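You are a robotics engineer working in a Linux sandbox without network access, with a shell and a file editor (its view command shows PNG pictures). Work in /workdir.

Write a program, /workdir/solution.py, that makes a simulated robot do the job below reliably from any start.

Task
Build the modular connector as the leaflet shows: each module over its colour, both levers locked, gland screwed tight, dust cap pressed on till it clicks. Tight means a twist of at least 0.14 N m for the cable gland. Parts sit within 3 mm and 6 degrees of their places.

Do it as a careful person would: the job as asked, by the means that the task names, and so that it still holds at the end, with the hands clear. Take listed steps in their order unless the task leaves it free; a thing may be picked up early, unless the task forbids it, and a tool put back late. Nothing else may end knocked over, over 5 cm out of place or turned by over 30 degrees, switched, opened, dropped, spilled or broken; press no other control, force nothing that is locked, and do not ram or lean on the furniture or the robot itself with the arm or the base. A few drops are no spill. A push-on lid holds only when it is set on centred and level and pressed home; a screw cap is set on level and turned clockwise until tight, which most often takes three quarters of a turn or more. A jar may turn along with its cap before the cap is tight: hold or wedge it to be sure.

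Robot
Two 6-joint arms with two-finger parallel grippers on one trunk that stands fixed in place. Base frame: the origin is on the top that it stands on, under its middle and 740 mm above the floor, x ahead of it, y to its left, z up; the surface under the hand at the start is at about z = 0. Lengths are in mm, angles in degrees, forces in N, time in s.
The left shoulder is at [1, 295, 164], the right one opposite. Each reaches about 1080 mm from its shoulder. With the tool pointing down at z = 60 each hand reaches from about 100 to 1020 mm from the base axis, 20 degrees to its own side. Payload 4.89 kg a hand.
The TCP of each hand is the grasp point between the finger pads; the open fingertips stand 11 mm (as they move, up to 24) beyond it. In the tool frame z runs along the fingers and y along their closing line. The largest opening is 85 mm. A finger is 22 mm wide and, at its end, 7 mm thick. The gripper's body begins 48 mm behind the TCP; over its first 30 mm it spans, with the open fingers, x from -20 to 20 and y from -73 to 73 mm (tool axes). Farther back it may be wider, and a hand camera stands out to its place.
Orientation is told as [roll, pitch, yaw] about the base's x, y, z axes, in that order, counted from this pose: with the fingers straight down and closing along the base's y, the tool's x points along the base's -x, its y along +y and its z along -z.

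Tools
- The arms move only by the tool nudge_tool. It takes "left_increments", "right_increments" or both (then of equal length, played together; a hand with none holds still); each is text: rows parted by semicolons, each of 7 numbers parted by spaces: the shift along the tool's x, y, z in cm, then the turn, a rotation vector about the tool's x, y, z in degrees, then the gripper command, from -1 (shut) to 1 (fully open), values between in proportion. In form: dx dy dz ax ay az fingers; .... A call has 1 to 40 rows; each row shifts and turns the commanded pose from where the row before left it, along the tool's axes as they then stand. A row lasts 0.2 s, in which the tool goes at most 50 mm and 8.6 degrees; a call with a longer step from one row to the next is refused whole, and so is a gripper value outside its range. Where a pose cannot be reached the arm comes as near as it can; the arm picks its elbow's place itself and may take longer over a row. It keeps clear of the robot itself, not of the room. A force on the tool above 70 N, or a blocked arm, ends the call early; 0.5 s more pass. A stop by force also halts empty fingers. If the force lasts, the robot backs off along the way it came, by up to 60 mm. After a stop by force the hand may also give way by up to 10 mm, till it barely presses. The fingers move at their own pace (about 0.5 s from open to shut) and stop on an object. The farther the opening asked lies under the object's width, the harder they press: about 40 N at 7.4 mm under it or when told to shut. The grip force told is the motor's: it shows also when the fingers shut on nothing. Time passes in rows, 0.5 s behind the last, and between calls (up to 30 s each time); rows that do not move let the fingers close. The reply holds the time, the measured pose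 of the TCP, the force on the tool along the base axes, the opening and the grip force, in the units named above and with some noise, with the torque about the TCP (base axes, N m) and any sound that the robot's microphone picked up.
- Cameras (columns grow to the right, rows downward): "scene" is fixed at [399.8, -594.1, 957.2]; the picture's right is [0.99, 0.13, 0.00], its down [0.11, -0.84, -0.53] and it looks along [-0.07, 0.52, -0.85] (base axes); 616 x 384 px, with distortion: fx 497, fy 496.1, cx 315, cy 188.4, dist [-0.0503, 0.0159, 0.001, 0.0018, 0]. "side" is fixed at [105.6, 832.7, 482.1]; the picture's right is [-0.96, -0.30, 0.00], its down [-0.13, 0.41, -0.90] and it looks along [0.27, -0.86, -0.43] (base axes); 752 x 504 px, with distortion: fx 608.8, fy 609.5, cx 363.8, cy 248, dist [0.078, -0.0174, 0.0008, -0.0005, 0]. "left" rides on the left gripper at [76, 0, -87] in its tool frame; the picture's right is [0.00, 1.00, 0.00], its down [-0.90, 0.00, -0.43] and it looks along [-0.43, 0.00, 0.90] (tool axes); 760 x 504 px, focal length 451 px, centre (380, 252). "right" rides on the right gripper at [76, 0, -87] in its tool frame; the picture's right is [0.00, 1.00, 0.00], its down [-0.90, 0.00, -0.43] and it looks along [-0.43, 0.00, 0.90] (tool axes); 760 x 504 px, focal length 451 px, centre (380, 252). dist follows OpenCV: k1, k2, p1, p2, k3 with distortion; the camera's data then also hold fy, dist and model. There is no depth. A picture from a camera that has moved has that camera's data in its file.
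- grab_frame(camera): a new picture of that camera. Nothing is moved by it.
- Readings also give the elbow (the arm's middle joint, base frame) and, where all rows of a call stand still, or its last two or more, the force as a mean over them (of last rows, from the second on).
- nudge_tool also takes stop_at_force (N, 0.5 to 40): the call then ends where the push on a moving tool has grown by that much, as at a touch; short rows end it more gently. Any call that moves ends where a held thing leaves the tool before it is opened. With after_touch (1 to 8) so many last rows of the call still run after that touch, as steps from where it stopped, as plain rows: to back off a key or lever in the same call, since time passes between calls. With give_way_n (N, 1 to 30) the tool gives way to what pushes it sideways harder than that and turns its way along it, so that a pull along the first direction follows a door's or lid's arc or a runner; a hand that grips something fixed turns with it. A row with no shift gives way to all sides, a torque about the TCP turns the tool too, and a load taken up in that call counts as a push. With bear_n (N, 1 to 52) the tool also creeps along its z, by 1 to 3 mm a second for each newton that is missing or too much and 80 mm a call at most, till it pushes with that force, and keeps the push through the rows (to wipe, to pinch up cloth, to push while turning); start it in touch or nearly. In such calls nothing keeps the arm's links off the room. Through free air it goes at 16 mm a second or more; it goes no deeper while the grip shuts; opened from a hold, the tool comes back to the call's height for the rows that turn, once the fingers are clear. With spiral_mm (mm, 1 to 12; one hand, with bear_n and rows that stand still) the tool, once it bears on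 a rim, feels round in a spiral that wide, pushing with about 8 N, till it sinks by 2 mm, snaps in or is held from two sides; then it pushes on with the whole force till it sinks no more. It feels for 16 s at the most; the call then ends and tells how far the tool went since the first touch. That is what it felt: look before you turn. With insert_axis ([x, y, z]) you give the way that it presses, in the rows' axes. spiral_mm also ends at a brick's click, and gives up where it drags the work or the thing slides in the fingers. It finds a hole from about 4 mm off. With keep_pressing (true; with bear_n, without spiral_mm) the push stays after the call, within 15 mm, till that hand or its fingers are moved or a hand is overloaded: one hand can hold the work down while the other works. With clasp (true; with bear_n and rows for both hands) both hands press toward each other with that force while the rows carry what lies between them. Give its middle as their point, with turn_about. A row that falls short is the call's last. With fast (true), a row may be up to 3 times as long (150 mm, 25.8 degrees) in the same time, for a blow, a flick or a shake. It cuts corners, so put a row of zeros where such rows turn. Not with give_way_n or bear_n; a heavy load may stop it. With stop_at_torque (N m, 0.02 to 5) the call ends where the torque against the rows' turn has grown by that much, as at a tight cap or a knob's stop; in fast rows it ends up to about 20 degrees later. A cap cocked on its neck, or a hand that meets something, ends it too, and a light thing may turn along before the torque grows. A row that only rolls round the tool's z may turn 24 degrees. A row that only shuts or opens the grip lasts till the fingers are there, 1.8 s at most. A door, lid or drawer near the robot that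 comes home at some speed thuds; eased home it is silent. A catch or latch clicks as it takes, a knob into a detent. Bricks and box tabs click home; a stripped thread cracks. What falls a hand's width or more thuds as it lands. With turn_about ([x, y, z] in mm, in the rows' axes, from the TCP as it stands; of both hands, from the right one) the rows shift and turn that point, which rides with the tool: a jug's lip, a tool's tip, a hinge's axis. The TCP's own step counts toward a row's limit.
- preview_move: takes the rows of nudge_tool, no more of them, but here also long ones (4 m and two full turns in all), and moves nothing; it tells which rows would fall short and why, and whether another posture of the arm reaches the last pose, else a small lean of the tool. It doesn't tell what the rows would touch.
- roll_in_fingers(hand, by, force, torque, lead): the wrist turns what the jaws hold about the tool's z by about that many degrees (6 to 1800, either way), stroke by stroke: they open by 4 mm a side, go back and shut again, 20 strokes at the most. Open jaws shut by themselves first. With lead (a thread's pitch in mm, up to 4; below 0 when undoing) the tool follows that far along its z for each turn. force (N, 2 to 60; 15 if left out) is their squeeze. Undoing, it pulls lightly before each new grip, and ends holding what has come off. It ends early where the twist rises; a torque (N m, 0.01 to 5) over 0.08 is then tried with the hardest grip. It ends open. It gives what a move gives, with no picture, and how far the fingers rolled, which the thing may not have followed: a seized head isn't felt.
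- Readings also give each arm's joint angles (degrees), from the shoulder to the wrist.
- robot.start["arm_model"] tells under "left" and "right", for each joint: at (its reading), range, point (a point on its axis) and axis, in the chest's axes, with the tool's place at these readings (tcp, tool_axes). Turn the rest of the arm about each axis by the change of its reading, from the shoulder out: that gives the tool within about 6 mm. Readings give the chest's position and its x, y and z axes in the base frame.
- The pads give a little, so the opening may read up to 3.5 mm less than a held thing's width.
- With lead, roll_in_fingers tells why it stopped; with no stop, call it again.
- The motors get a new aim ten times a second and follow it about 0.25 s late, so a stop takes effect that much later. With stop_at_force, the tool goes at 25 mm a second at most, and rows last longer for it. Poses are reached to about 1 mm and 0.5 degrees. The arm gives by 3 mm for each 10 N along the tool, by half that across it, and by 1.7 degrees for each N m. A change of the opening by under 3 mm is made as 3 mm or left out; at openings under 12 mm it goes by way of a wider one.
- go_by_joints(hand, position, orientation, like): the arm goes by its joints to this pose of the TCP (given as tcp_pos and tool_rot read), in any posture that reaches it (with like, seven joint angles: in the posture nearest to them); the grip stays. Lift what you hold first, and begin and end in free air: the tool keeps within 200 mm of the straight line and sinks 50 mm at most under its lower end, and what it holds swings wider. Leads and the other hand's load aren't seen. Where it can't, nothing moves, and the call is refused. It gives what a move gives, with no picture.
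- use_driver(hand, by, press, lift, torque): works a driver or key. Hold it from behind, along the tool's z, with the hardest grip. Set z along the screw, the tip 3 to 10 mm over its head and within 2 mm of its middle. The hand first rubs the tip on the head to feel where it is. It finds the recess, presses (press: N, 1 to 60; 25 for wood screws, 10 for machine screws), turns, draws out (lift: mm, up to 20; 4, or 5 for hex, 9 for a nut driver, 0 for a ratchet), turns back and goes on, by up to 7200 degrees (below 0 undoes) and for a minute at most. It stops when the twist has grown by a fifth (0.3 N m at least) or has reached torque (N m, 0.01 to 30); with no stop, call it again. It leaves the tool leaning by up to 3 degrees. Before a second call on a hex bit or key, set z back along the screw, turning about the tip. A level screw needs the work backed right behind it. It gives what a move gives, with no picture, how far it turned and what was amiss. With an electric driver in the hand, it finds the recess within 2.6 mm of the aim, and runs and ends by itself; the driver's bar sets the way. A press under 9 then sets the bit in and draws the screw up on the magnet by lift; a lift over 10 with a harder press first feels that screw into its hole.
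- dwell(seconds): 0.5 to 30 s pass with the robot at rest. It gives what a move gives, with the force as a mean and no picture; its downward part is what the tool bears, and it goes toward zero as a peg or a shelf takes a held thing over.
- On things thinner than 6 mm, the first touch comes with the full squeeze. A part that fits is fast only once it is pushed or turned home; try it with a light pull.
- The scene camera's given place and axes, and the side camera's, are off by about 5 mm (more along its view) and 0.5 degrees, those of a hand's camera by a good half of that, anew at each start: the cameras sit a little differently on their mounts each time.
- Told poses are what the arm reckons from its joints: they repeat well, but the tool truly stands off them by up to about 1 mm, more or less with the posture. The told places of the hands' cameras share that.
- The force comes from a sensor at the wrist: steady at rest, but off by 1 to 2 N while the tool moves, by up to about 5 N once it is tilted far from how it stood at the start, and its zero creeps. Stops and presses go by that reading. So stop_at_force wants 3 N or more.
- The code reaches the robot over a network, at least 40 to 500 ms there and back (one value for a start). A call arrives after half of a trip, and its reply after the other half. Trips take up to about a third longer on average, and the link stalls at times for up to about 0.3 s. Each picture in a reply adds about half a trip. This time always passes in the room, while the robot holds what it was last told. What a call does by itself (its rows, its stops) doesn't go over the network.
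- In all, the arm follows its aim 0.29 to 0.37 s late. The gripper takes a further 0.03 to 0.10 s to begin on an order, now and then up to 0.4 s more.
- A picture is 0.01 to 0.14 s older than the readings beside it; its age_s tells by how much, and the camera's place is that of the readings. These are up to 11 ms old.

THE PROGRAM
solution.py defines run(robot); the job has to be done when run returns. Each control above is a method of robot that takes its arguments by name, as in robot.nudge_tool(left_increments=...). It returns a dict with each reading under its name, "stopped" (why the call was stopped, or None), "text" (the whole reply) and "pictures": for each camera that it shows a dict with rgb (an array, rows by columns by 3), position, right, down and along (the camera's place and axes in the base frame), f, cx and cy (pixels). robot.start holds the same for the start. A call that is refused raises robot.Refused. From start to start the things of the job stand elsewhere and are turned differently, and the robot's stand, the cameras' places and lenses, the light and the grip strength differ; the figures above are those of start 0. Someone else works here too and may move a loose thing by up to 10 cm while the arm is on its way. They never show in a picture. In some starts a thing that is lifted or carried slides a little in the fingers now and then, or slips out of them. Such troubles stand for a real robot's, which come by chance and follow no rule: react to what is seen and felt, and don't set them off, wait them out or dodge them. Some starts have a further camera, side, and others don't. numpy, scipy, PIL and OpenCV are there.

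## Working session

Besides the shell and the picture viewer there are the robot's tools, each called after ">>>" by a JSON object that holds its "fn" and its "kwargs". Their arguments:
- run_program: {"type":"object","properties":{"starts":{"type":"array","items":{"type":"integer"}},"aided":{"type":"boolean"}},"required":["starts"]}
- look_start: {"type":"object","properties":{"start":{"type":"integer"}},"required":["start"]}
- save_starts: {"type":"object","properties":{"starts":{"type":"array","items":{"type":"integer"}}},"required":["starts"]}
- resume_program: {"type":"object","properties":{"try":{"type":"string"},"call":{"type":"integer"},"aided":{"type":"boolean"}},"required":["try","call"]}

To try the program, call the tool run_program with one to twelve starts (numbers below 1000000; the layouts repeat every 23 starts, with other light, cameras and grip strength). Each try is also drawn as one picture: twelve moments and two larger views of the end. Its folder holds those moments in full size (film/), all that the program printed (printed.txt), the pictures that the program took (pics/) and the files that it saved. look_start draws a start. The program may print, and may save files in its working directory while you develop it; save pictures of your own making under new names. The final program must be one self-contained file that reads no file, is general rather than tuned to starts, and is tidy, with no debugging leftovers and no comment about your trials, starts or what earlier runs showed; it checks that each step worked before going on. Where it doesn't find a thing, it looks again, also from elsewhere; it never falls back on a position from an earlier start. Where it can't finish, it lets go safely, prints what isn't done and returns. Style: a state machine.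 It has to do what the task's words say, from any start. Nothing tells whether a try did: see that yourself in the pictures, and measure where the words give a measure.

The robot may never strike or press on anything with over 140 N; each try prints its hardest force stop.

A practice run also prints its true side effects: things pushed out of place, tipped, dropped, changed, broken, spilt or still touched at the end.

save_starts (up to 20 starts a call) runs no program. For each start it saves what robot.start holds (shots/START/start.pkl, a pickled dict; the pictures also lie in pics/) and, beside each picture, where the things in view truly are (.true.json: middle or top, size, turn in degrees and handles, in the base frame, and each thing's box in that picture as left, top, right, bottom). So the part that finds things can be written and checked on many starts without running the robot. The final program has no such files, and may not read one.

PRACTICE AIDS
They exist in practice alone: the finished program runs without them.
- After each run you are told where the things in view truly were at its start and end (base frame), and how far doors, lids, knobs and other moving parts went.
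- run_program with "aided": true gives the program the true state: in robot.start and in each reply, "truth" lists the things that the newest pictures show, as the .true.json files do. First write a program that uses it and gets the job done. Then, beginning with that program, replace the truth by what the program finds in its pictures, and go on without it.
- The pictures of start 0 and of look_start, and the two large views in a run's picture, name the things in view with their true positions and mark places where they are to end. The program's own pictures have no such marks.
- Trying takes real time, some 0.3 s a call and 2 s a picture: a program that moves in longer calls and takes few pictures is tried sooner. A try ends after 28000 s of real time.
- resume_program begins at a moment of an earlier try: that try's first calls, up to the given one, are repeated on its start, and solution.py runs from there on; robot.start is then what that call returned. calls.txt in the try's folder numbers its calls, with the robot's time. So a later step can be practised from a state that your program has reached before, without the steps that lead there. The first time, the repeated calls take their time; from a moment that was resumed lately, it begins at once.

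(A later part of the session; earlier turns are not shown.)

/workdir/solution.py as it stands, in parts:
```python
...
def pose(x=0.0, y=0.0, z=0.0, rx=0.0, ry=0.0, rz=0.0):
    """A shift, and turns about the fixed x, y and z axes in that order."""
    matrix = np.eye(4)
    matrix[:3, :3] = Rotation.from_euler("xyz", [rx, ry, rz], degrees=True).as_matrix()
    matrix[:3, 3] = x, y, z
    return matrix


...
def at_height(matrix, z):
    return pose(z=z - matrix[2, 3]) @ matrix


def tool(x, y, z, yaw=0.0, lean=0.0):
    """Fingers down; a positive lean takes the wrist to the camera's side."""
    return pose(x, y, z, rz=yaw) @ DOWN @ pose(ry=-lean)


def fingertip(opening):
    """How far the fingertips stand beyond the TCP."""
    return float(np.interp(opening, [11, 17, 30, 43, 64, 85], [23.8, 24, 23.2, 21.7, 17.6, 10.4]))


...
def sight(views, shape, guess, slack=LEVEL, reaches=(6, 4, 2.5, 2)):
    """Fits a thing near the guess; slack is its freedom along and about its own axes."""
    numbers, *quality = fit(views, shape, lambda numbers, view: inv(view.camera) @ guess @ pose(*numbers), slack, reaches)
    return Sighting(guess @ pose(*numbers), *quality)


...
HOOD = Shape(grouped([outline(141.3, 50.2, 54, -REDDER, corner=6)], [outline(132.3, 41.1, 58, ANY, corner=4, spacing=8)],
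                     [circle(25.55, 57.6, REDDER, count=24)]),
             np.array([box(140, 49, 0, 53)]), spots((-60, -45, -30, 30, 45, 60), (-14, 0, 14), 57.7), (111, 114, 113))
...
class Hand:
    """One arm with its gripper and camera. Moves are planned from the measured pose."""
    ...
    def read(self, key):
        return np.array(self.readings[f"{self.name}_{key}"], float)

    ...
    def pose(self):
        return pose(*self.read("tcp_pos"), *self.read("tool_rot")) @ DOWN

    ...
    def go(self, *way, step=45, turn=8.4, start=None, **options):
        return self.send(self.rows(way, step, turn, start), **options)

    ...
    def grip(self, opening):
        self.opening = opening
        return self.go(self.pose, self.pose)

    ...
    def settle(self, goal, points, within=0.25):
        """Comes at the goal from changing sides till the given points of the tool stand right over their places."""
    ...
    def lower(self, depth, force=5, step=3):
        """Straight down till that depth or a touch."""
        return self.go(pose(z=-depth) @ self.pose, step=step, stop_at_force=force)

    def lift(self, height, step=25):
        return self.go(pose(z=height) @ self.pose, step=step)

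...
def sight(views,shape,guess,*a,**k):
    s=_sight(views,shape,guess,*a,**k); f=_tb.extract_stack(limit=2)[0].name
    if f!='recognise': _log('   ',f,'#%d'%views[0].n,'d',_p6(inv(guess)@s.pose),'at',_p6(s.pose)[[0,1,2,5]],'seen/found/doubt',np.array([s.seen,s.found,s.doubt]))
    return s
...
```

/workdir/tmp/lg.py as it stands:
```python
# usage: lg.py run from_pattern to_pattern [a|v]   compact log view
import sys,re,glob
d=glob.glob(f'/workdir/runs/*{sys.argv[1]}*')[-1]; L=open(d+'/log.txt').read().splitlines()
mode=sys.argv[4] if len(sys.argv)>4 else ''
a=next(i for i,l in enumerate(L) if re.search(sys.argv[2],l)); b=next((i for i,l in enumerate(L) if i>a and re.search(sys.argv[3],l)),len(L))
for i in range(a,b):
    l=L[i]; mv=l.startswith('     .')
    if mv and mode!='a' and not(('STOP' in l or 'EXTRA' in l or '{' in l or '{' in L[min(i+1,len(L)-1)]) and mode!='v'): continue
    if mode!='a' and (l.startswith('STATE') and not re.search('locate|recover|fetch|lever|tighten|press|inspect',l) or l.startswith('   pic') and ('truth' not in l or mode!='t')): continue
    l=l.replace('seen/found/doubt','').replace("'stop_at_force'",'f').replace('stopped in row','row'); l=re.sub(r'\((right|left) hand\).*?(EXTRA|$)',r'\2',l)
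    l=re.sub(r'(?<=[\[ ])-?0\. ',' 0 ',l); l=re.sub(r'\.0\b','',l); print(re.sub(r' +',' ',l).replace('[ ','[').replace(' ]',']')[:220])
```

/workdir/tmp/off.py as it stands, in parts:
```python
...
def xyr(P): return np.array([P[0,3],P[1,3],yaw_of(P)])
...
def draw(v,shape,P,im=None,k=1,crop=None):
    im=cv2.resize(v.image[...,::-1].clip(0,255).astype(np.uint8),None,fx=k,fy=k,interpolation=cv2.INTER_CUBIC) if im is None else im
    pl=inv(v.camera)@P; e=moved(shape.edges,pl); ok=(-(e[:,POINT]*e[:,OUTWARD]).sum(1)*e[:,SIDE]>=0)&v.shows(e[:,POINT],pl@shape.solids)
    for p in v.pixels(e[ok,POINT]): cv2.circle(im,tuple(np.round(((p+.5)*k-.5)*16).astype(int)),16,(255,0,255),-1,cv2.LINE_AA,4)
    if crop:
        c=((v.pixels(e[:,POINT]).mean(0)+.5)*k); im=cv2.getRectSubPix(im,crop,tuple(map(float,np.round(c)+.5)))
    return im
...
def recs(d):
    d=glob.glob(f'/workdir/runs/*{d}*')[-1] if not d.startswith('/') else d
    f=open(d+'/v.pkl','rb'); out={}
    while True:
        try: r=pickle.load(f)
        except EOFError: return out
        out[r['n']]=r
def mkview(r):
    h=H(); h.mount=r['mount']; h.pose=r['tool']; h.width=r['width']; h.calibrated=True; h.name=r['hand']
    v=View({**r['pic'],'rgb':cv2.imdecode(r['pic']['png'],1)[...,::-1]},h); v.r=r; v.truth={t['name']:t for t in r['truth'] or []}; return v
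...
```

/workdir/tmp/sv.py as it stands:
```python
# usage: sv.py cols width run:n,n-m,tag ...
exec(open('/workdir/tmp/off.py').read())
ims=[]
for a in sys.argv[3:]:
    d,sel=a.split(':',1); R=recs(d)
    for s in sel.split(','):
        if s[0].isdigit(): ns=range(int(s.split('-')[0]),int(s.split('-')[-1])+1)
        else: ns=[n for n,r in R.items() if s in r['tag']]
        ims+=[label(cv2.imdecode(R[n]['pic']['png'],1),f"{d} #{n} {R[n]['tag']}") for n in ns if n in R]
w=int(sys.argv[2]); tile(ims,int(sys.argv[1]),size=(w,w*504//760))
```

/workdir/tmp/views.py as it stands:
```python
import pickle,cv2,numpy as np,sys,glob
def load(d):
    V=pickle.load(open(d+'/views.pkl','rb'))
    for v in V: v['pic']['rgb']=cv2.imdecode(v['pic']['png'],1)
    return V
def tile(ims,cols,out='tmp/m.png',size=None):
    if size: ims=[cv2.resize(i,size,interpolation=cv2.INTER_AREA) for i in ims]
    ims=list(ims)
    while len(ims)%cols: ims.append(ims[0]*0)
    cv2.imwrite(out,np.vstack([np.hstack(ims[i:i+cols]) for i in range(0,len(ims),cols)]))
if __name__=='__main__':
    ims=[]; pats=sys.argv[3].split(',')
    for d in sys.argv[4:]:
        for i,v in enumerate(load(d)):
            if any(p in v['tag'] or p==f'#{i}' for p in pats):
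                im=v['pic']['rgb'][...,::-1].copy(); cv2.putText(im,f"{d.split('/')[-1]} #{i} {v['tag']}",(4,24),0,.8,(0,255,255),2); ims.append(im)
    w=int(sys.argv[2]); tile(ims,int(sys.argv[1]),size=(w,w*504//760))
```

```bash
cd /workdir && python3 tmp/lg.py 026_start27 'locate:yellow' 'END' a | cut -c1-190; python3 tmp/lg.py 026_start29 'grasp:gasket' 'END' a | cut -c1-190;  python3 tmp/lg.py 026_start46 'grasp:gasket' 'END' a | cut -c1-190
```

```text
STATE locate:yellow module call 248 t 290.4
STATE grasp:yellow module call 249 t 290.4
 . 251 292.8 l [436.3,-189.8,150.5] [-0.1,0.1,-86.4] [-0.3,0.3,-0.2] T 0.01 w 52 0.1 
 pic 55 call 252 truth [437, -183, 18] -86 tilt 0 in tool [6.5 1.4 132.5]
 sight_part #55 d [-1.91 2.41 0 0 0 0.2] at [437.59 -182.86 0 -85.93] [1. 0.83 0.11]
 . 253 294.3 l [437.1,-186.7,83.8] [-0.1,0.1,-85.9] [-1.1,0.3,-0.5] T -0.01 w 52 0 
 pic 56 call 254 truth [437, -183, 18] -86 tilt 0 in tool [3.6 0.3 65.8]
 sight_part #56 d [0.16 -0.5 0 0 0 -0.02] at [437.1 -183.06 0 -85.95] [1. 0.86 0.08]
 . 255 295.6 l [437.6,-187.6,75.9] [0.5,-0.3,-85.9] [-0.3,-0.2,0.5] T 0 w 52 0.1 
 . 256 296.7 l [437.4,-187.1,75.9] [-0.1,-0.2,-86] [-1,0.2,-0.8] T 0.01 w 52 0.1 
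 . 257 298.8 l [437.6,-186.7,43.3] [-0.1,-0.2,-86] [0.3,0.8,0.2] T 0.01 w 52 0 {f: 8} 
 . 258 300.8 l [437.6,-186.7,43.4] [-0.1,-0.2,-86] [-0.2,0.5,0] T 0 w 38 31.1 
 pic 57 call 259 truth [437, -183, 18] -86 tilt 0 in tool [3.8 -0.3 25.4]
 sight_held #57 d [2.72 -0.33 -2.09 -0.22 -2.04 -0.46] at [437.17 -185.79 -2.09 -86.46] [1. 0.81 0.69]
 . 260 302.6 l [437.4,-187.3,152.9] [-0.1,-0.2,-86] [-0.6,0.1,-1.1] T 0 w 38 31 
STATE aim:yellow module call 260 t 302.6
 . 262 304.4 l [278.7,-161.4,152.8] [0.3,0,-107.6] [-0.7,-0.1,0.1] T 0 w 0 24.4 STOP row 5 EXTRA {'heard': 'thud'}
SETBACK aim:yellow module Setback('the left arm was stopped on its way')
STATE recover:yellow module call 262 t 304.4
 pic 58 call 263 truth [421, -185, 19] -93 tilt 84 in tool [20.5 142.1 134.5]
STATE give_up:yellow module call 263 t 304.4
STATE grasp:gasket call 370 t 518.8
 . 372 525.5 r [164.5,54.5,148.8] [0.2,-0.2,-158.2] [0,-0.2,0.8] T 0.01 w 62.5 0.1 
 pic 77 call 373 truth [165, 55, 11] 22 tilt 0 in tool [1.1 -0.8 137.8]
 sight_part #77 d [1.9 -0.11 0 0 0 0.09] at [165.27 54.29 8. 22.05] [1. 1. 0.08]
 . 374 527.4 r [165.7,54,64.3] [0,0.2,-157.7] [-0.3,0.1,0.8] T 0.02 w 62.5 0.1 
 pic 78 call 375 truth [165, 55, 11] 22 tilt 0 in tool [-0.5 -1.2 53.3]
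 sight_part #78 d [-0.51 -0.01 0 0 0 0] at [164.8 54.1 8. 22.05] [1. 1. 0.05]
 . 376 529.3 r [164.2,54.5,55.5] [-0.1,-0.2,-158.2] [-0.4,0.7,0.7] T 0 w 62.5 0.2 
 . 377 530.6 r [164.7,54.2,55.7] [0.1,0.2,-158] [0,0.1,0.7] T 0 w 62.5 0.1 
 . 378 532.8 r [164.8,54.1,23.9] [0.1,0.2,-158] [0,0.1,0.6] T 0.02 w 62.5 0 {f: 8} 
 . 379 534.8 r [164.8,54.1,24.2] [0.1,0.2,-158] [-0.1,0.1,2.7] T 0 w 33.7 1 
 pic 79 call 380 truth [165, 54, 11] 22 tilt 0 in tool [0.1 0.1 13.2]
 sight_held #79 d [-0.16 -0.25 0.44 -0.02 -0.55 -0.26] at [164.76 53.79 8.44 21.74] [0.91 0.95 0.17]
 . 381 537.4 r [165.1,54,153.1] [0,0.3,-158] [-0.4,-0.3,-0.3] T -0.01 w 33.7 1.9 
STATE aim:gasket call 381 t 537.4
 . 383 541.8 r [319.6,-85.7,152.1] [0.5,0.3,99.3] [-0.3,0.4,0.2] T 0 w 33.7 1.6 
 pic 80 call 384 truth [320, -86, 139] -81 tilt 0 in tool [0.3 -0.5 13.1]
 sight_held #80 d [0.07 0.02 0 0.02 0.16 0] at [319.23 -85.7 136.34 -80.95] [0.91 0.99 0.17]
 sight_held #80 d [0.12 0.02 3.19 0.01 0.24 0] at [319.23 -85.73 136.53 -80.95] [0.85 0.99 0.26]
 sight_held #80 d [0.05 0.02 5.87 0.02 0.22 0] at [319.22 -85.64 136.2 -80.95] [0.91 0.99 0.17]
 sight_held #80 d [-0.56 -0.47 5.78 0 4.14 -0.62] at [318.61 -85.15 133.11 -81.6] [0.82 0.45 0.27]
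 sight_held #80 d [-0.28 -1.09 5. 0.04 0.29 -0.01] at [318.01 -85.54 129.34 -80.97] [0.9 0.37 0.26]
 sight_base #80 d [0.04 -0.63 0 0 0 -0.48] at [235.22 -99.18 0 -81.23] [0.58 0.67 0.06]
STATE insert:gasket call 384 t 541.8
 . 385 544.4 r [235.5,-98.7,104.1] [0.1,0.4,98.8] [0.1,-0.1,0.5] T -0.01 w 33.7 1.1 
 . 386 545.6 r [235.7,-99,104.3] [0,0.3,98.7] [-0.3,0.1,0.5] T 0 w 33.7 1.6 
 . 387 546.9 r [234.7,-99.4,104.2] [0,0.3,98.6] [-0.4,0.1,0.5] T 0 w 33.7 1.1 
 . 388 548.3 r [235.4,-99,105.1] [-0.1,0.2,98.6] [0,-0.1,0.6] T 0 w 33.7 1.2 
 . 389 549.6 r [234.7,-99.2,103.8] [0.1,0.4,98.9] [-0.1,0.4,0.4] T 0.01 w 33.7 1 
 . 390 550.9 r [235.5,-99.1,104.3] [0.1,0.3,98.9] [-0.5,0.2,0.3] T 0 w 33.7 1.4 
 . 391 552.2 r [234.9,-98.7,103.9] [0.1,0.6,98.8] [0.1,0.3,0.1] T 0.01 w 33.7 1.4 
 . 392 556.4 r [235.1,-99.1,61.4] [0.1,0.5,98.8] [-0.7,0.1,0.2] T 0.01 w 49.6 21.8 {f: 5} STOP row 17 
 . 393 558 r [234.9,-99.2,104.7] [0.1,0.6,98.8] [0,-0.1,-0.3] T -0.01 w 34 0.1 STOP row 3 
STATE aim:gasket call 393 t 558
 . 395 560.2 r [319.9,-86,152.9] [0.2,0.6,98.8] [-0.9,0.3,0.3] T -0.01 w 33.7 0 
 pic 81 call 396 truth [235, -100, 37] -81 tilt 0 in tool [-0.4 85.6 116.2]
 sight_held #81 d [0.05 -0.06 7.44 0.01 2.05 -0.22] at [319.57 -86.02 144.58 -81.67] [0.79 0.05 2.]
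 sight_held #81 d [0.89 -0.1 2.04 -0.01 -0.28 -0.04] at [319.65 -86.96 136.19 -81.5] [0.89 0.01 0.38]
 sight_held #81 d [0.01 -0.07 3.61 0 -0.84 -0.04] at [319.54 -86.1 134.75 -81.49] [0.91 0.02 2.]
 sight_held #81 d [0.01 -0.08 0.67 0 1.36 0.02] at [319.52 -86.17 128.81 -81.44] [0.9 0.03 2.]
 sight_held #81 d [-0.01 0.16 -0.22 0 -0.51 0.07] at [319.75 -86.16 124.92 -81.38] [1. 0.02 2.]
SETBACK aim:gasket Setback('it slipped out of the fingers')
STATE recover:gasket call 396 t 560.2
 pic 82 call 397 truth [235, -100, 37] -81 tilt 0 in tool [-0.4 85.6 116.2]
STATE give_up:gasket call 397 t 560.2
STATE grasp:gasket call 379 t 463.1
 . 381 468.4 r [303.6,117.1,149.8] [-0.1,0.3,170] [0.2,-0.2,0] T 0 w 62.1 0.1 
 pic 73 call 382 truth [304, 118, 11] -10 tilt 0 in tool [-0.5 -0.7 138.8]
 sight_part #73 d [0.29 1.19 0 0 0 0.08] at [303.73 117.85 8. -9.96] [1. 1. 0.08]
 . 383 470.1 r [304.1,117.8,63.8] [0,-0.3,169.9] [0,0,0] T -0.01 w 62.1 0.2 
 pic 74 call 384 truth [304, 118, 11] -10 tilt 0 in tool [0.1 -0.2 52.8]
 sight_part #74 d [-0.51 -0.36 0 0 0 -0.03] at [303.17 117.59 8. -9.99] [1. 1. 0.06]
 . 385 471.6 r [303.1,118,56.3] [0.1,0.2,170] [0.2,0.1,0.1] T -0.01 w 62.1 0.1 
 . 386 473.7 r [303,117.7,24] [0.1,0.1,170] [-0.5,0,-0.2] T -0.02 w 62.1 0 {f: 8} 
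 . 387 475 r [303,117.7,23.5] [0.1,0.1,170] [-0.1,-0.3,0.9] T -0.01 w 36 0.9 
 pic 75 call 388 truth [303, 118, 11] -10 tilt 0 in tool [-0.1 -0.3 12.5]
 sight_held #75 d [-0.04 -0.12 0.51 0.07 -0.39 -0.32] at [303.12 117.53 8.51 -10.32] [0.93 0.99 0.15]
 . 389 477.3 r [302.7,117.6,153.3] [0.1,0.2,170] [0,-1,-0.7] T -0.03 w 35.7 0.5 
STATE aim:gasket call 389 t 477.3
 . 391 480.2 r [315.9,-42.9,152.4] [0,0,116.1] [-0.1,0,-0.7] T -0.03 w 35.7 1 
 pic 76 call 392 truth [316, -43, 140] -64 tilt 0 in tool [0.1 0 12.4]
 sight_held #76 d [-0.18 0.01 -0.2 0.02 -0.02 -0.01] at [315.78 -42.9 137.21 -64.23] [0.93 1. 0.16]
 sight_held #76 d [3.07 0.01 2.39 0.02 0.05 -0.02] at [317.18 -45.81 136.82 -64.24] [1. 0.67 0.16]
 sight_held #76 d [-0.19 0.02 5.67 0.02 0.03 -0.01] at [315.76 -42.86 137.08 -64.23] [0.93 1. 0.16]
 sight_held #76 d [-0.13 -0.35 -2.04 0.02 2.38 0.28] at [315.48 -43.11 126.37 -63.94] [0.97 0.17 0.35]
 sight_held #76 d [-0.38 -0.15 -1.92 0.01 -0.08 -0.01] at [315.56 -42.79 123.49 -64.23] [0.99 0.23 0.24]
 sight_base #76 d [-0.77 -0.69 0 0 0 -0.23] at [237.92 -80.04 0 -64.3] [0.57 0.73 0.06]
STATE insert:gasket call 392 t 480.2
 . 393 482.6 r [237.2,-80.4,104.3] [0.3,0.3,115.7] [0.1,-0.2,-0.3] T -0.01 w 35.7 1.5 
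 . 394 483.8 r [239.1,-79.6,103.9] [-0.1,-0.1,115.8] [-0.3,0.1,-0.1] T -0.01 w 35.7 1.5 
 . 395 484.9 r [237.7,-80.5,103.8] [0.5,0,115.4] [0.2,0,-0.7] T -0.03 w 35.7 1.5 
 . 396 486.1 r [237.8,-80.3,103.3] [-0.1,0.1,115.6] [-0.3,-0.6,-0.2] T -0.03 w 35.7 0.8 
 . 397 490.1 r [237.8,-79.9,61.7] [-0.1,0.1,115.6] [0,-0.7,-0.3] T -0.04 w 50.1 23.7 {f: 5} STOP row 16 
 . 398 491.4 r [237.9,-80.3,104.2] [-0.1,0.1,115.6] [-0.2,-0.2,-0.5] T -0.04 w 34.8 1.6 STOP row 3 
STATE aim:gasket call 398 t 491.4
 . 400 493.4 r [314.2,-42.9,153.2] [0,0.1,115.6] [-0.3,-0.1,-0.8] T -0.02 w 34.8 1.1 
 pic 77 call 401 truth [314, -44, 131] -64 tilt 0 in tool [0.9 0.7 22.2]
 sight_held #77 d [0.49 -0.47 -5.11 0.01 4.3 0.36] at [313.91 -43.59 132.9 -64.36] [0.9 0.37 0.26]
 sight_held #77 d [0.32 -0.04 -6.37 -0.04 0.29 -0.11] at [314.23 -43.27 128.64 -64.84] [1. 1. 0.17]
 sight_held #77 d [0.31 -0.03 -3.46 -0.04 0.33 -0.11] at [314.22 -43.24 128.55 -64.84] [1. 1. 0.17]
 sight_held #77 d [0.29 -0.02 -0.56 -0.04 0.37 -0.11] at [314.2 -43.21 128.45 -64.84] [1. 1. 0.17]
 sight_held #77 d [-0.18 -0.04 0.19 -0.06 -0.01 -0.1] at [313.98 -42.79 126.2 -64.83] [1. 0.66 0.18]
 sight_base #77 d [-0.63 -0.05 0 0 0 -0.18] at [237.6 -79.49 0 -64.48] [0.57 0.72 0.06]
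STATE insert:gasket call 401 t 493.4
 . 402 495.7 r [237.5,-79.4,113] [0.3,0.4,115.7] [-0.1,0,-0.1] T -0.03 w 34.8 1.1 
 . 403 496.9 r [237,-79.2,112.8] [-0.2,0.2,115.8] [0.1,-0.4,-0.3] T -0.01 w 34.8 1.3 
 . 404 498.1 r [237.7,-78.9,113.3] [0.2,0.3,115.7] [0.1,-0.9,-0.3] T -0.02 w 34.8 1.9 
 . 405 501 r [238,-78.5,87.5] [0.2,0.2,115.7] [-0.1,-0.2,0.7] T -0.01 w 34.5 0.9 {f: 5} STOP row 11 
 . 406 502.2 r [237.5,-79,113.3] [0.1,0.2,115.7] [0,-0.5,-0.5] T -0.03 w 33.9 0.1 
STATE aim:gasket call 406 t 502.2
 . 408 503.9 r [314.8,-42,152.6] [0.2,0.5,115.7] [-0.2,-1.1,0.1] T -0.02 w 33.9 0 
 pic 78 call 409 truth [244, -77, 53] -64 tilt 42 in tool [0 78.6 99.9]
 sight_held #78 d [-0.34 -0.05 -0.2 0.02 0.38 -0.01] at [314.64 -42.28 127.85 -64.75] [1. 0.02 0.38]
 sight_held #78 d [0.45 -0.2 -1.29 0.01 0.97 0.05] at [314.84 -43.09 123.76 -64.7] [0.97 0.02 0.37]
 sight_held #78 d [-0.06 -0.01 -0.18 0 0.72 -0.1] at [314.8 -42.57 121.87 -64.84] [1. 0.02 0.41]
 sight_held #78 d [0.51 0.09 -0.21 -0.01 0.09 -0.12] at [315.14 -43.07 118.85 -64.86] [1. 0.03 0.32]
 sight_held #78 d [1.05 -0.14 -0.34 0.01 -0.41 0.11] at [315.16 -43.68 115.72 -64.63] [1. 0.03 0.35]
SETBACK aim:gasket Setback('it slipped out of the fingers')
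STATE recover:gasket call 409 t 503.9
 pic 79 call 410 truth [244, -77, 53] -64 tilt 42 in tool [0 78.6 99.9]
STATE give_up:gasket call 410 t 503.9
```

```bash
cd /workdir && python3 tmp/lg.py 026_start24 'aim:cable' 'END' t | cut -c1-190; grep -n -E '^ *(417|418|419|447)' runs/026_start24/calls.txt | cut -c1-400; grep -E ' (419|447) ' runs/026_start24/log.txt; python3 tmp/sv.py 3 600 026_start24:81-84,88 026_start27:58
```

```text
 . 468 588.4 r [227.9,-58.7,195.2] [-0.2,0,161.6] [0.1,-0.5,-0.3] T 0.02 w 28.1 34.9 EXTRA {'stops so far': '2, the hardest at 90 N'}
 pic 88 call 469 truth [227, -59, 178] -49 tilt 0 in tool [-0.8 0.6 17.2]
 sight_held #88 d [0 0 0.02 0 0 0] at [227.31 -58.62 154.22 71.5] [1. 1. 0.]
 sight_held #88 d [0 0 1.34 0 0 0] at [227.31 -58.6 152.55 71.5] [1. 0.22 0]
 sight_held #88 d [0 0 -0.97 0 0 0] at [227.31 -58.6 147.23 71.5] [1. 0.16 0]
 sight_held #88 d [0 0 -0.15 0 0 0] at [227.32 -58.59 145.06 71.5] [1. 0.12 0]
 sight_held #88 d [0 0 -1.6 0 0 0] at [227.32 -58.58 140.61 71.5] [1. 0.09 0]
 sight_base #88 d [0.64 0.35 0 0 0 0.11] at [257.49 -69.05 0 -75.98] [1. 0.37 0.11]
SETBACK aim:cable gland Setback('the base is not where it was')
STATE recover:cable gland call 469 t 588.4
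 pic 89 call 470 truth [227, -59, 178] -49 tilt 0 in tool [-0.8 0.6 17.2]
417:417 515.0 s nudge_tool
418:418 516.8 s nudge_tool
419:419 518.3 s nudge_tool
447:447 561.3 s nudge_tool
     . 419 518.3 l [230.3,22.0,101.5] [-0.5,-8.4,-75.2] [-0.2,0.0,-3.3] T -0.03 w 80.0 0.1  STOP stopped in row 5 (right hand): the force EXTRA {'stops so far': '1, the hardest at 87 N'}
     . 447 561.3 r [277.1,-163.2,107.3] [0.9,-9.9,102.9] [0.3,-0.7,-1.7] T 0.0 w 80.0 0.1  STOP stopped in row 5 (left hand): the force  EXTRA {'stops so far': '2, the hardest at 90 N'}
```

View /workdir/tmp/m.png

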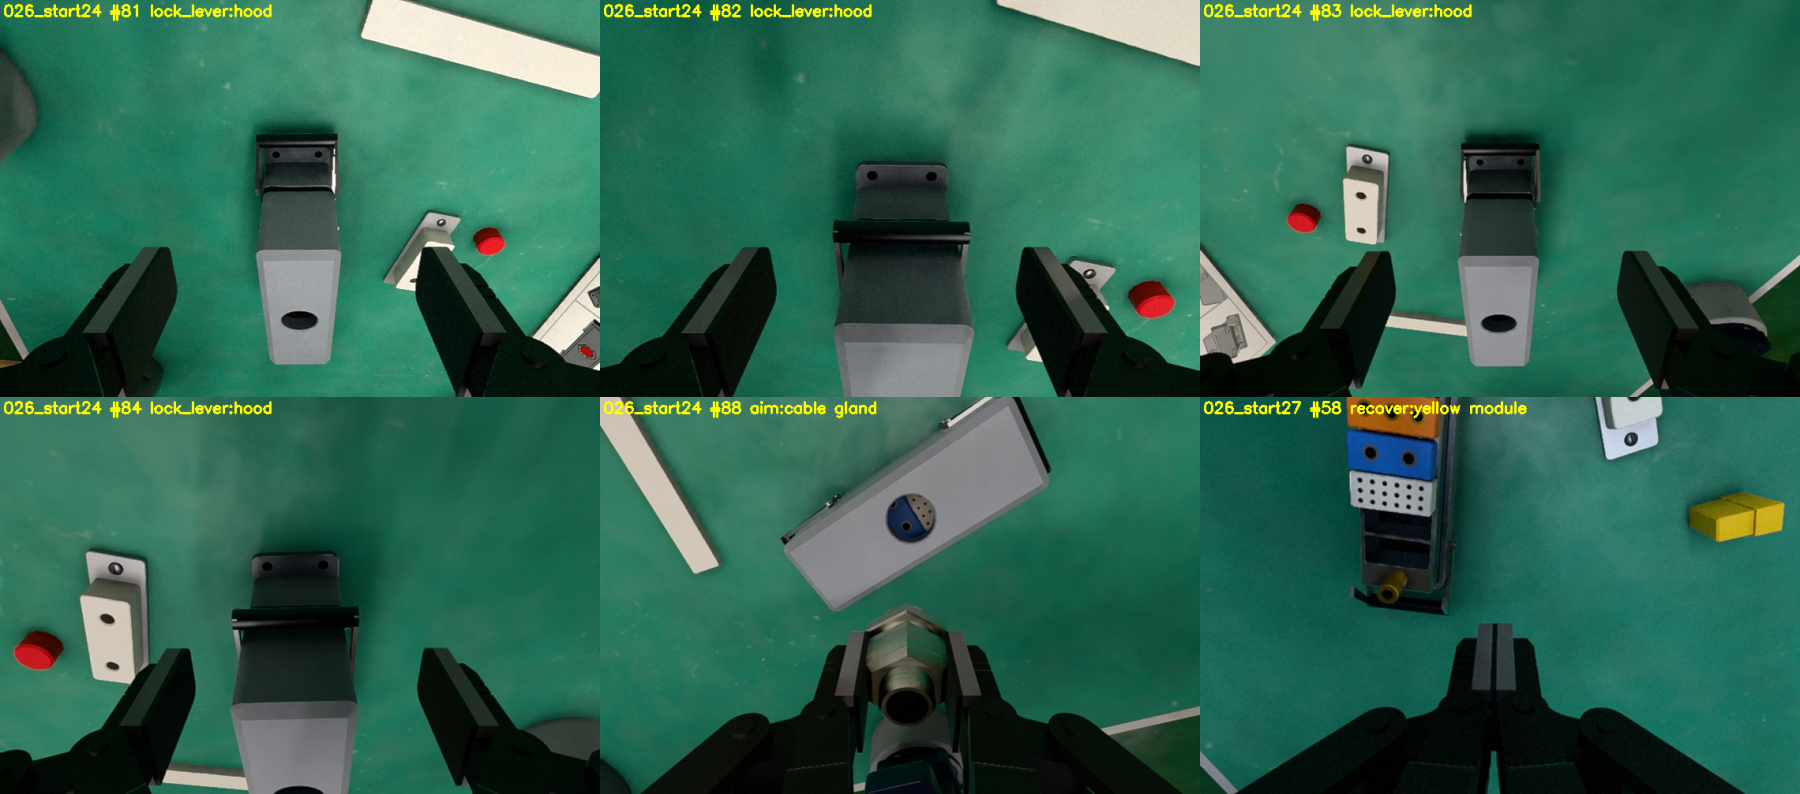

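```bash
cd /workdir && cat > dev/x1.py <<'EOF'
def run(robot):
    R=dict(robot.start); h=Hand(robot,R,'right'); h.opening=35
    for i in range(24):
        r=h.go(pose(z=-2)@h.pose)
        t=[t for t in robot.grab_frame(camera='right').get('truth',[]) if 'gasket' in t['name']]
        print(h.read('tcp_pos'),h.read('ft_force'),h.width,h.read('grip_force'),r['stopped'],t and (t[0]['centre'],t[0]['size'],t[0]['tilt']),file=open('log.txt','a'))
EOF
cat src/[a-e]_*.py dev/x1.py > solution.py
cat > tmp/t8.py <<'EOF'
exec(open('/workdir/tmp/off.py').read())
R=recs('026_start24'); ims=[]
for n in(88,80,77):
    v=mkview(R[n]); P=R[n]['base']@pose(z=40) if n!=77 else R[n]['ppose']
    s=sight([v],HOOD,P,(10,10,0,0,0,1)); print(xyr(s.pose),s.seen,s.found)
    ims.append(draw(v,HOOD,s.pose,k=2,crop=(760,760)))
tile(ims,3,size=(640,640))
EOF
python3 tmp/t8.py
```

```text
[257.49 -69.05 -75.98] 1.0 0.37260879961740795
[254.75 -71.66 -76.03] 0.9207317073170732 0.9083235943383976
[ 391.64  249.25 -104.26] 1.0 0.625298900047824
```

>>> {"fn": "resume_program", "kwargs": {"try": "026_start46", "call": 396, "aided": true}}

```text
start 46: the program ran to its end; ended at 517 s after 48 calls; force stops 0; side effects: mc gasket is still touched; picture: runs/027_start46/film.png
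truly, at the start (base frame, mm): base housing middle [238.0, -80.0, 17.0], turned -64.0 degrees; module frame middle [275.0, 238.0, 13.0], turned -96.0 degrees; guide pin middle [375.0, -60.0, 29.0], turned -90.0 degrees; guide bush middle [375.0, -100.0, 25.0], turned -90.0 degrees; power module middle [381.0, -190.0, 18.0], turned -110.0 degrees; pin module middle [240.0, -255.0, 18.0], turned -104.0 degrees; air module middle [242.0, -341.0, 18.0], turned -83.0 degrees; signal module middle [177.0, -339.0, 18.0], turned -58.0 degrees; control module middle [306.0, -308.0, 18.0], turned -86.0 degrees; earth module middle [355.0, -244.0, 18.0], turned -89.0 degrees; profile gasket middle [304.0, 118.0, 11.0], turned -10.0 degrees; connector hood middle [421.0, 249.0, 29.0], turned -68.0 degrees; cable gland middle [258.0, 354.0, 23.0], turned -65.0 degrees; dust cap middle [336.0, 26.0, 7.0], turned -87.0 degrees; leaflet middle [641.0, -18.0, 133.0], turned -103.0 degrees; parts carton middle [695.0, -420.0, 75.0], turned -92.0 degrees
truly, at the end (base frame, mm): base housing middle [238.0, -80.0, 17.0], turned -64.0 degrees; module frame middle [238.0, -80.0, 37.0], turned -64.0 degrees; guide pin middle [212.0, -27.0, 55.0], turned -63.0 degrees; guide bush middle [264.0, -133.0, 51.0], turned -63.0 degrees; power module middle [219.0, -41.0, 47.0], turned -64.0 degrees; pin module middle [227.0, -57.0, 47.0], turned -64.0 degrees; air module middle [235.0, -73.0, 47.0], turned -64.0 degrees; signal module middle [242.0, -88.0, 47.0], turned -64.0 degrees; control module middle [250.0, -104.0, 47.0], turned -64.0 degrees; earth module middle [257.0, -119.0, 47.0], turned -64.0 degrees; profile gasket middle [238.0, -80.0, 44.0], turned -64.0 degrees; connector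 hood middle [421.0, 249.0, 29.0], turned -68.0 degrees; cable gland middle [258.0, 354.0, 23.0], turned -65.0 degrees; dust cap middle [336.0, 26.0, 7.0], turned -87.0 degrees; right locking lever middle [276.0, -156.0, 16.0], turned to -0.0 degrees (shut 0.0, open 52.0); left locking lever middle [200.0, -3.0, 16.0], turned to -0.0 degrees (shut 0.0, open 52.0)
truly, parts that move: right locking lever turns from 0 (shut) to 52 (open) degrees: -0 at the start, -0 to -0 on the way, -0 at the end; left locking lever turns from 0 (shut) to 52 (open) degrees: -0 at the start, -0 to -0 on the way, -0 at the end
```

View /workdir/tmp/m.png

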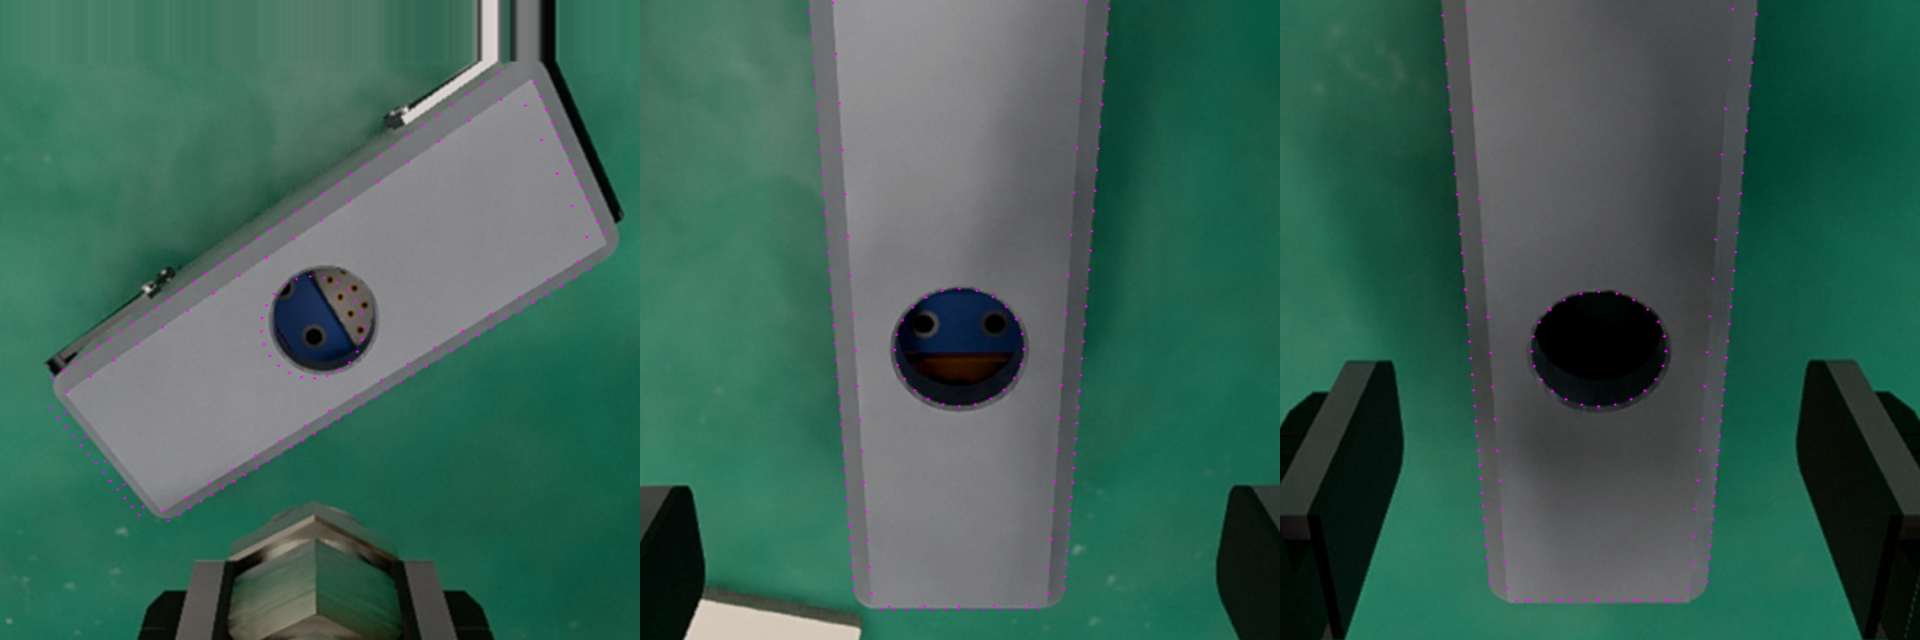

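```bash
cd /workdir && cut -c1-150 runs/027_start46/log.txt
```

```text
[238.  -80.1 102.1] [ 0.2 -0.6 -0.5] 35.7 0.7 None ([238.0, -80.0, 90.0], [141.0, 50.0, 6.0], 0)
[237.9 -79.8  99.9] [-0.3 -0.8 -0.5] 35.7 1.0 None ([238.0, -80.0, 87.0], [141.0, 50.0, 6.0], 0)
[238.  -79.7  97.9] [ 0.1 -0.5 -0.3] 35.7 1.2 None ([238.0, -80.0, 85.0], [141.0, 50.0, 6.0], 0)
[238.1 -80.   95.9] [ 0.2 -0.6 -0.2] 35.7 1.1 None ([238.0, -80.0, 83.0], [141.0, 50.0, 6.0], 0)
[238.  -80.   93.7] [-0.3 -0.3 -0.3] 35.7 1.3 None ([238.0, -80.0, 81.0], [141.0, 50.0, 6.0], 0)
[238.2 -79.8  91.6] [ 0.1 -0.3  0. ] 35.7 0.8 None ([238.0, -80.0, 79.0], [141.0, 50.0, 6.0], 0)
[237.9 -80.   89.6] [-0.3  0.  -0.4] 48.9 23.7 None ([238.0, -80.0, 78.0], [141.0, 50.0, 6.0], 0)
[237.8 -80.1  87.6] [ 0.  -0.2 -0.4] 50.1 23.7 None ([238.0, -80.0, 76.0], [141.0, 50.0, 6.0], 0)
[237.8 -80.3  85.6] [ 0.1 -0.8 -0.5] 50.1 23.8 None ([238.0, -80.0, 74.0], [141.0, 50.0, 6.0], 0)
[238.  -79.8  83.5] [ 0.2 -0.4 -0.1] 50.1 23.6 None ([238.0, -80.0, 71.0], [141.0, 50.0, 6.0], 0)
[237.6 -80.1  81.4] [-0.4 -0.7 -0.1] 50.1 23.6 None ([238.0, -80.0, 69.0], [141.0, 50.0, 6.0], 0)
[237.9 -80.2  80.1] [ 0.  -0.4  0. ] 50.1 23.4 None ([238.0, -80.0, 68.0], [141.0, 50.0, 6.0], 0)
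[237.8 -80.1  77.9] [-0.7  0.2  0.3] 50.1 23.6 None ([238.0, -80.0, 66.0], [141.0, 50.0, 6.0], 0)
[238.  -79.9  75.8] [-0.4 -0.1  0.3] 50.1 23.6 None ([238.0, -80.0, 64.0], [141.0, 50.0, 6.0], 0)
[237.8 -80.1  73.7] [ 0.4 -0.2 -0.2] 50.1 24.4 None ([238.0, -80.0, 62.0], [141.0, 50.0, 6.0], 0)
[237.9 -79.9  71.5] [-0.1 -0.7  0.3] 50.1 23.9 None ([238.0, -80.0, 59.0], [141.0, 50.0, 6.0], 0)
[237.8 -80.   69.2] [ 0.5 -0.3 -0.2] 50.1 23.4 None ([238.0, -80.0, 57.0], [141.0, 50.0, 6.0], 0)
[238.1 -80.   68.3] [ 0.6 -0.4 -0.3] 50.1 23.6 None ([238.0, -80.0, 56.0], [141.0, 50.0, 6.0], 0)
[237.9 -80.   66.1] [-0.1  0.   0. ] 50.1 23.8 None ([238.0, -80.0, 54.0], [141.0, 50.0, 6.0], 0)
[237.8 -80.1  63.6] [0.  0.1 0. ] 50.1 23.7 None ([238.0, -80.0, 52.0], [141.0, 50.0, 6.0], 0)
[237.8 -80.   61.8] [ 0.1 -0.3 -0.3] 50.1 23.3 None ([238.0, -80.0, 50.0], [141.0, 50.0, 6.0], 0)
[237.9 -79.9  59.9] [-0.5  0.   0.2] 50.1 23.5 None ([238.0, -80.0, 48.0], [141.0, 50.0, 6.0], 0)
[238.  -80.   57.7] [-0.3 -0.1 -0.1] 50.1 24.1 None ([238.0, -80.0, 46.0], [141.0, 50.0, 6.0], 0)
[238.  -80.1  55.3] [-0.1 -0.4  0.2] 50.1 24.0 None ([238.0, -80.0, 43.0], [141.0, 50.0, 6.0], 0)
```

```bash
cd /workdir && grep -E ' (392) ' runs/026_start29/log.txt | cut -c1-250; cat > dev/x1.py <<'EOF'
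np.set_printoptions(precision=1,suppress=True)
def run(robot):
    R=dict(robot.start); h=Hand(robot,R,'right'); h.opening=62
    def rep(tag,r=None):
        t=[t for t in robot.grab_frame(camera='right').get('truth',[]) if 'gasket' in t['name']]
        print(tag,h.read('tcp_pos'),h.read('ft_force'),h.width,h.read('grip_force'),r and r['stopped'],t and (t[0]['centre'],t[0]['yaw'],t[0]['tilt']),file=open('log.txt','a'))
    P=h.pose; P=pose(z=1.2)@P
    for o in(47,44,41):
        h.go(P); h.grip(o); rep(f'grip {o}'); r=h.lift(12); rep('lift',r); h.go(P,step=5); h.grip(62)
    h.grip(41); h.lift(120); rep('up')
    Q=tool(420,100,160,170); r=h.go(Q); rep('across',r)
    r=h.go(at_height(Q,30),step=20); r=h.lower(12,3,1.5); rep('down',r); h.grip(62); rep('open')
    h.go(at_height(h.pose,30)); h.go(at_height(h.pose,fingertip(41)+0.8),step=3); rep('ready'); h.grip(41); rep('grip'); r=h.lift(120); rep('up',r)
    S=tool(238,-80,150,115.8); r=h.go(S); rep('over',r); h.go(at_height(S,112)); 
    h.settle(at_height(S,110),[[60,0,20],[-60,0,20]]); rep('settled')
    for d in(15,10,10,10,8):
        r=h.lower(d,4,2); rep('lower',r)
        if r['stopped']: break
    h.grip(62); h.lift(60); rep('end')
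EOF
cat src/[a-e]_*.py dev/x1.py > solution.py
```

```text
     . 392 556.4 r [235.1,-99.1,61.4] [0.1,0.5,98.8] [-0.7,0.1,0.2] T 0.01 w 49.6 21.8 {'stop_at_force': 5} STOP stopped in row 17 (right hand): the forc 
```

>>> {"fn": "resume_program", "kwargs": {"try": "026_start46", "call": 386, "aided": true}}

```text
start 46: the program ran to its end; ended at 541 s after 61 calls; force stops 0; side effects: none; picture: runs/028_start46/film.png
truly, at the start (base frame, mm): base housing middle [238.0, -80.0, 17.0], turned -64.0 degrees; module frame middle [275.0, 238.0, 13.0], turned -96.0 degrees; guide pin middle [375.0, -60.0, 29.0], turned -90.0 degrees; guide bush middle [375.0, -100.0, 25.0], turned -90.0 degrees; power module middle [381.0, -190.0, 18.0], turned -110.0 degrees; pin module middle [240.0, -255.0, 18.0], turned -104.0 degrees; air module middle [242.0, -341.0, 18.0], turned -83.0 degrees; signal module middle [177.0, -339.0, 18.0], turned -58.0 degrees; control module middle [306.0, -308.0, 18.0], turned -86.0 degrees; earth module middle [355.0, -244.0, 18.0], turned -89.0 degrees; profile gasket middle [304.0, 118.0, 11.0], turned -10.0 degrees; connector hood middle [421.0, 249.0, 29.0], turned -68.0 degrees; cable gland middle [258.0, 354.0, 23.0], turned -65.0 degrees; dust cap middle [336.0, 26.0, 7.0], turned -87.0 degrees; leaflet middle [641.0, -18.0, 133.0], turned -103.0 degrees; parts carton middle [695.0, -420.0, 75.0], turned -92.0 degrees
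truly, at the end (base frame, mm): base housing middle [238.0, -80.0, 17.0], turned -64.0 degrees; module frame middle [238.0, -80.0, 37.0], turned -64.0 degrees; guide pin middle [212.0, -27.0, 55.0], turned -63.0 degrees; guide bush middle [264.0, -133.0, 51.0], turned -63.0 degrees; power module middle [219.0, -41.0, 47.0], turned -64.0 degrees; pin module middle [227.0, -57.0, 47.0], turned -64.0 degrees; air module middle [235.0, -73.0, 47.0], turned -64.0 degrees; signal module middle [242.0, -88.0, 47.0], turned -64.0 degrees; control module middle [250.0, -104.0, 47.0], turned -64.0 degrees; earth module middle [258.0, -119.0, 47.0], turned -64.0 degrees; profile gasket middle [304.0, 116.0, 11.0], turned -9.0 degrees; connector hood middle [421.0, 249.0, 29.0], turned -68.0 degrees; cable gland middle [258.0, 354.0, 23.0], turned -65.0 degrees; dust cap middle [336.0, 26.0, 7.0], turned -87.0 degrees; right locking lever middle [276.0, -156.0, 16.0], turned to -0.0 degrees (shut 0.0, open 52.0); left locking lever middle [200.0, -3.0, 16.0], turned to -0.0 degrees (shut 0.0, open 52.0)
truly, parts that move: right locking lever turns from 0 (shut) to 52 (open) degrees: -0 at the start, -0 to -0 on the way, -0 at the end; left locking lever turns from 0 (shut) to 52 (open) degrees: -0 at the start, -0 to -0 on the way, -0 at the end
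```

```bash
cd /workdir && cut -c1-190 runs/028_start46/log.txt
```

```text
grip 47 [302.9 117.7  25.1] [ 0.2  0.4 -0.4] 47.1 0.1 None ([303.0, 118.0, 11.0], -10.0, 0)
lift [302.9 117.8  37.5] [-0.2 -0.1 -0.9] 47.1 0.6 None ([304.0, 118.0, 23.0], -10.0, 0)
grip 44 [302.9 117.8  26. ] [-0.5 -0.1  0.1] 44.4 0.3 None ([303.0, 118.0, 11.0], -10.0, 0)
lift [302.8 117.6  37.5] [ 0.1 -1.3 -0.8] 44.4 0.5 None ([303.0, 118.0, 18.0], -10.0, 0)
grip 41 [302.9 117.4  21.7] [-1.1 -0.7 15.6] 42.3 2.7 None ([303.0, 117.0, 11.0], -10.0, 0)
lift [302.5 116.3  22.3] [0.2 1.  0.3] 40.5 0.7 stopped in row 1 (right hand): the held thing left the tool; the commanded pose is now the measured one ([303.0, 116.0, 11.0], -10.0, 0)
up [302.7 117.5 145.2] [ 0.3 -0.3 -1.1] 41.1 0.1 None ([304.0, 116.0, 12.0], -9.0, 2)
across [419.6 100.  160.2] [-0.1 -0.2 -0.2] 41.1 0.0 None ([304.0, 116.0, 11.0], -9.0, 0)
down [420.8  99.6  22.4] [ 0.2 -0.6  0. ] 41.1 0.0 stopped in row 7 (right hand): the force on the tool changed by as much as was asked; the commanded pose now lies on the row's line, as far
open [420.8  99.7  22.3] [ 0.5 -0.6 -0.2] 62.4 0.1 None ([304.0, 116.0, 11.0], -9.0, 0)
ready [420.9  99.8  22.4] [-0.3 -0.4 -0.2] 62.1 0.0 None ([304.0, 116.0, 11.0], -9.0, 0)
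grip [420.9  99.8  22.6] [-0.2 -0.3 -0.1] 41.1 0.0 None ([304.0, 116.0, 11.0], -9.0, 0)
up [421.2  99.2 142.8] [ 0.5  0.2 -0.5] 41.1 0.0 None ([304.0, 116.0, 11.0], -9.0, 0)
over [237.9 -80.  149.6] [ 0.  -0.4 -0.5] 41.1 0.1 None ([304.0, 116.0, 11.0], -9.0, 0)
settled [237.7 -80.  110.1] [-0.3  0.3 -0.1] 41.1 0.0 None ([304.0, 116.0, 11.0], -9.0, 0)
lower [238.1 -79.7  94.5] [-0.1 -0.6  0.2] 41.1 0.1 None ([304.0, 116.0, 11.0], -9.0, 0)
lower [237.8 -80.   84.7] [ 0.  -1.   0.2] 41.1 0.0 None ([304.0, 116.0, 11.0], -9.0, 0)
lower [237.9 -79.7  75.3] [0.1 0.2 0. ] 41.1 0.0 None ([304.0, 116.0, 11.0], -9.0, 0)
lower [237.7 -79.9  64.4] [-0.1 -0.3 -0.2] 41.1 0.3 None ([304.0, 116.0, 11.0], -9.0, 0)
lower [237.9 -79.7  57.3] [ 0.1 -0.2 -0.1] 41.1 0.1 None ([304.0, 116.0, 11.0], -9.0, 0)
end [237.8 -79.9 117.2] [ 0.3 -0.8 -0.7] 62.4 0.1 None ([304.0, 116.0, 11.0], -9.0, 0)
```

```bash
cd /workdir && cat > dev/x1.py <<'EOF'
np.set_printoptions(precision=1,suppress=True)
def run(robot):
    R=dict(robot.start); h=Hand(robot,R,'right'); h.opening=35
    def rep(tag,r=None):
        t=[t for t in robot.grab_frame(camera='right').get('truth',[]) if 'gasket' in t['name']]
        print(tag,h.read('tcp_pos'),h.read('ft_force'),h.width,h.read('grip_force'),r and (r['stopped'] or '')[:60],t and (t[0]['centre'],t[0]['yaw'],t[0]['tilt']),file=open('log.txt','a'))
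    Q=tool(420,100,160,170); r=h.go(Q); rep('across',r)
    r=h.go(at_height(Q,34),step=20); r=h.lower(7,3,1.5); rep('down',r); h.grip(62); rep('open')
    h.go(at_height(h.pose,30)); h.go(at_height(h.pose,fingertip(40)+0.6),step=3); rep('ready'); h.grip(40); rep('grip'); r=h.lift(120); rep('up',r)
    S=tool(238,-80,150,115.8); r=h.go(S); rep('over',r); h.go(at_height(S,112)); 
    h.settle(at_height(S,110),[[60,0,20],[-60,0,20]]); rep('settled')
    for d in(15,10,10,10,6):
        r=h.lower(d,4,2); rep('lower',r)
        if r['stopped']: break
    h.grip(62); h.lift(60); rep('end')
EOF
cat src/[a-e]_*.py dev/x1.py > solution.py
```

```text
(no output)
```

>>> {"fn": "resume_program", "kwargs": {"try": "026_start46", "call": 389, "aided": true}}

```text
start 46: the program ran to its end; ended at 518 s after 38 calls; force stops 0; side effects: none; picture: runs/029_start46/film.png
truly, at the start (base frame, mm): base housing middle [238.0, -80.0, 17.0], turned -64.0 degrees; module frame middle [275.0, 238.0, 13.0], turned -96.0 degrees; guide pin middle [375.0, -60.0, 29.0], turned -90.0 degrees; guide bush middle [375.0, -100.0, 25.0], turned -90.0 degrees; power module middle [381.0, -190.0, 18.0], turned -110.0 degrees; pin module middle [240.0, -255.0, 18.0], turned -104.0 degrees; air module middle [242.0, -341.0, 18.0], turned -83.0 degrees; signal module middle [177.0, -339.0, 18.0], turned -58.0 degrees; control module middle [306.0, -308.0, 18.0], turned -86.0 degrees; earth module middle [355.0, -244.0, 18.0], turned -89.0 degrees; profile gasket middle [304.0, 118.0, 11.0], turned -10.0 degrees; connector hood middle [421.0, 249.0, 29.0], turned -68.0 degrees; cable gland middle [258.0, 354.0, 23.0], turned -65.0 degrees; dust cap middle [336.0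, 26.0, 7.0], turned -87.0 degrees; leaflet middle [641.0, -18.0, 133.0], turned -103.0 degrees; parts carton middle [695.0, -420.0, 75.0], turned -92.0 degrees
truly, at the end (base frame, mm): base housing middle [238.0, -80.0, 17.0], turned -64.0 degrees; module frame middle [238.0, -80.0, 37.0], turned -64.0 degrees; guide pin middle [212.0, -27.0, 55.0], turned -63.0 degrees; guide bush middle [264.0, -133.0, 51.0], turned -64.0 degrees; power module middle [219.0, -41.0, 47.0], turned -64.0 degrees; pin module middle [227.0, -57.0, 47.0], turned -64.0 degrees; air module middle [235.0, -73.0, 47.0], turned -64.0 degrees; signal module middle [242.0, -88.0, 47.0], turned -64.0 degrees; control module middle [250.0, -104.0, 47.0], turned -64.0 degrees; earth module middle [257.0, -119.0, 47.0], turned -64.0 degrees; profile gasket middle [404.0, 36.0, 11.0], turned -16.0 degrees; connector hood middle [421.0, 249.0, 29.0], turned -68.0 degrees; cable gland middle [258.0, 354.0, 23.0], turned -65.0 degrees; dust cap middle [335.0, 24.0, 7.0], turned -87.0 degrees; right locking lever middle [276.0, -156.0, 16.0], turned to -0.0 degrees (shut 0.0, open 52.0); left locking lever middle [200.0, -3.0, 16.0], turned to -0.0 degrees (shut 0.0, open 52.0)
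truly, parts that move: left locking lever turns from 0 (shut) to 52 (open) degrees: -0 at the start, -0 to -0 on the way, -0 at the end; right locking lever turns from 0 (shut) to 52 (open) degrees: -0 at the start, -0 to -0 on the way, -0 at the end
```

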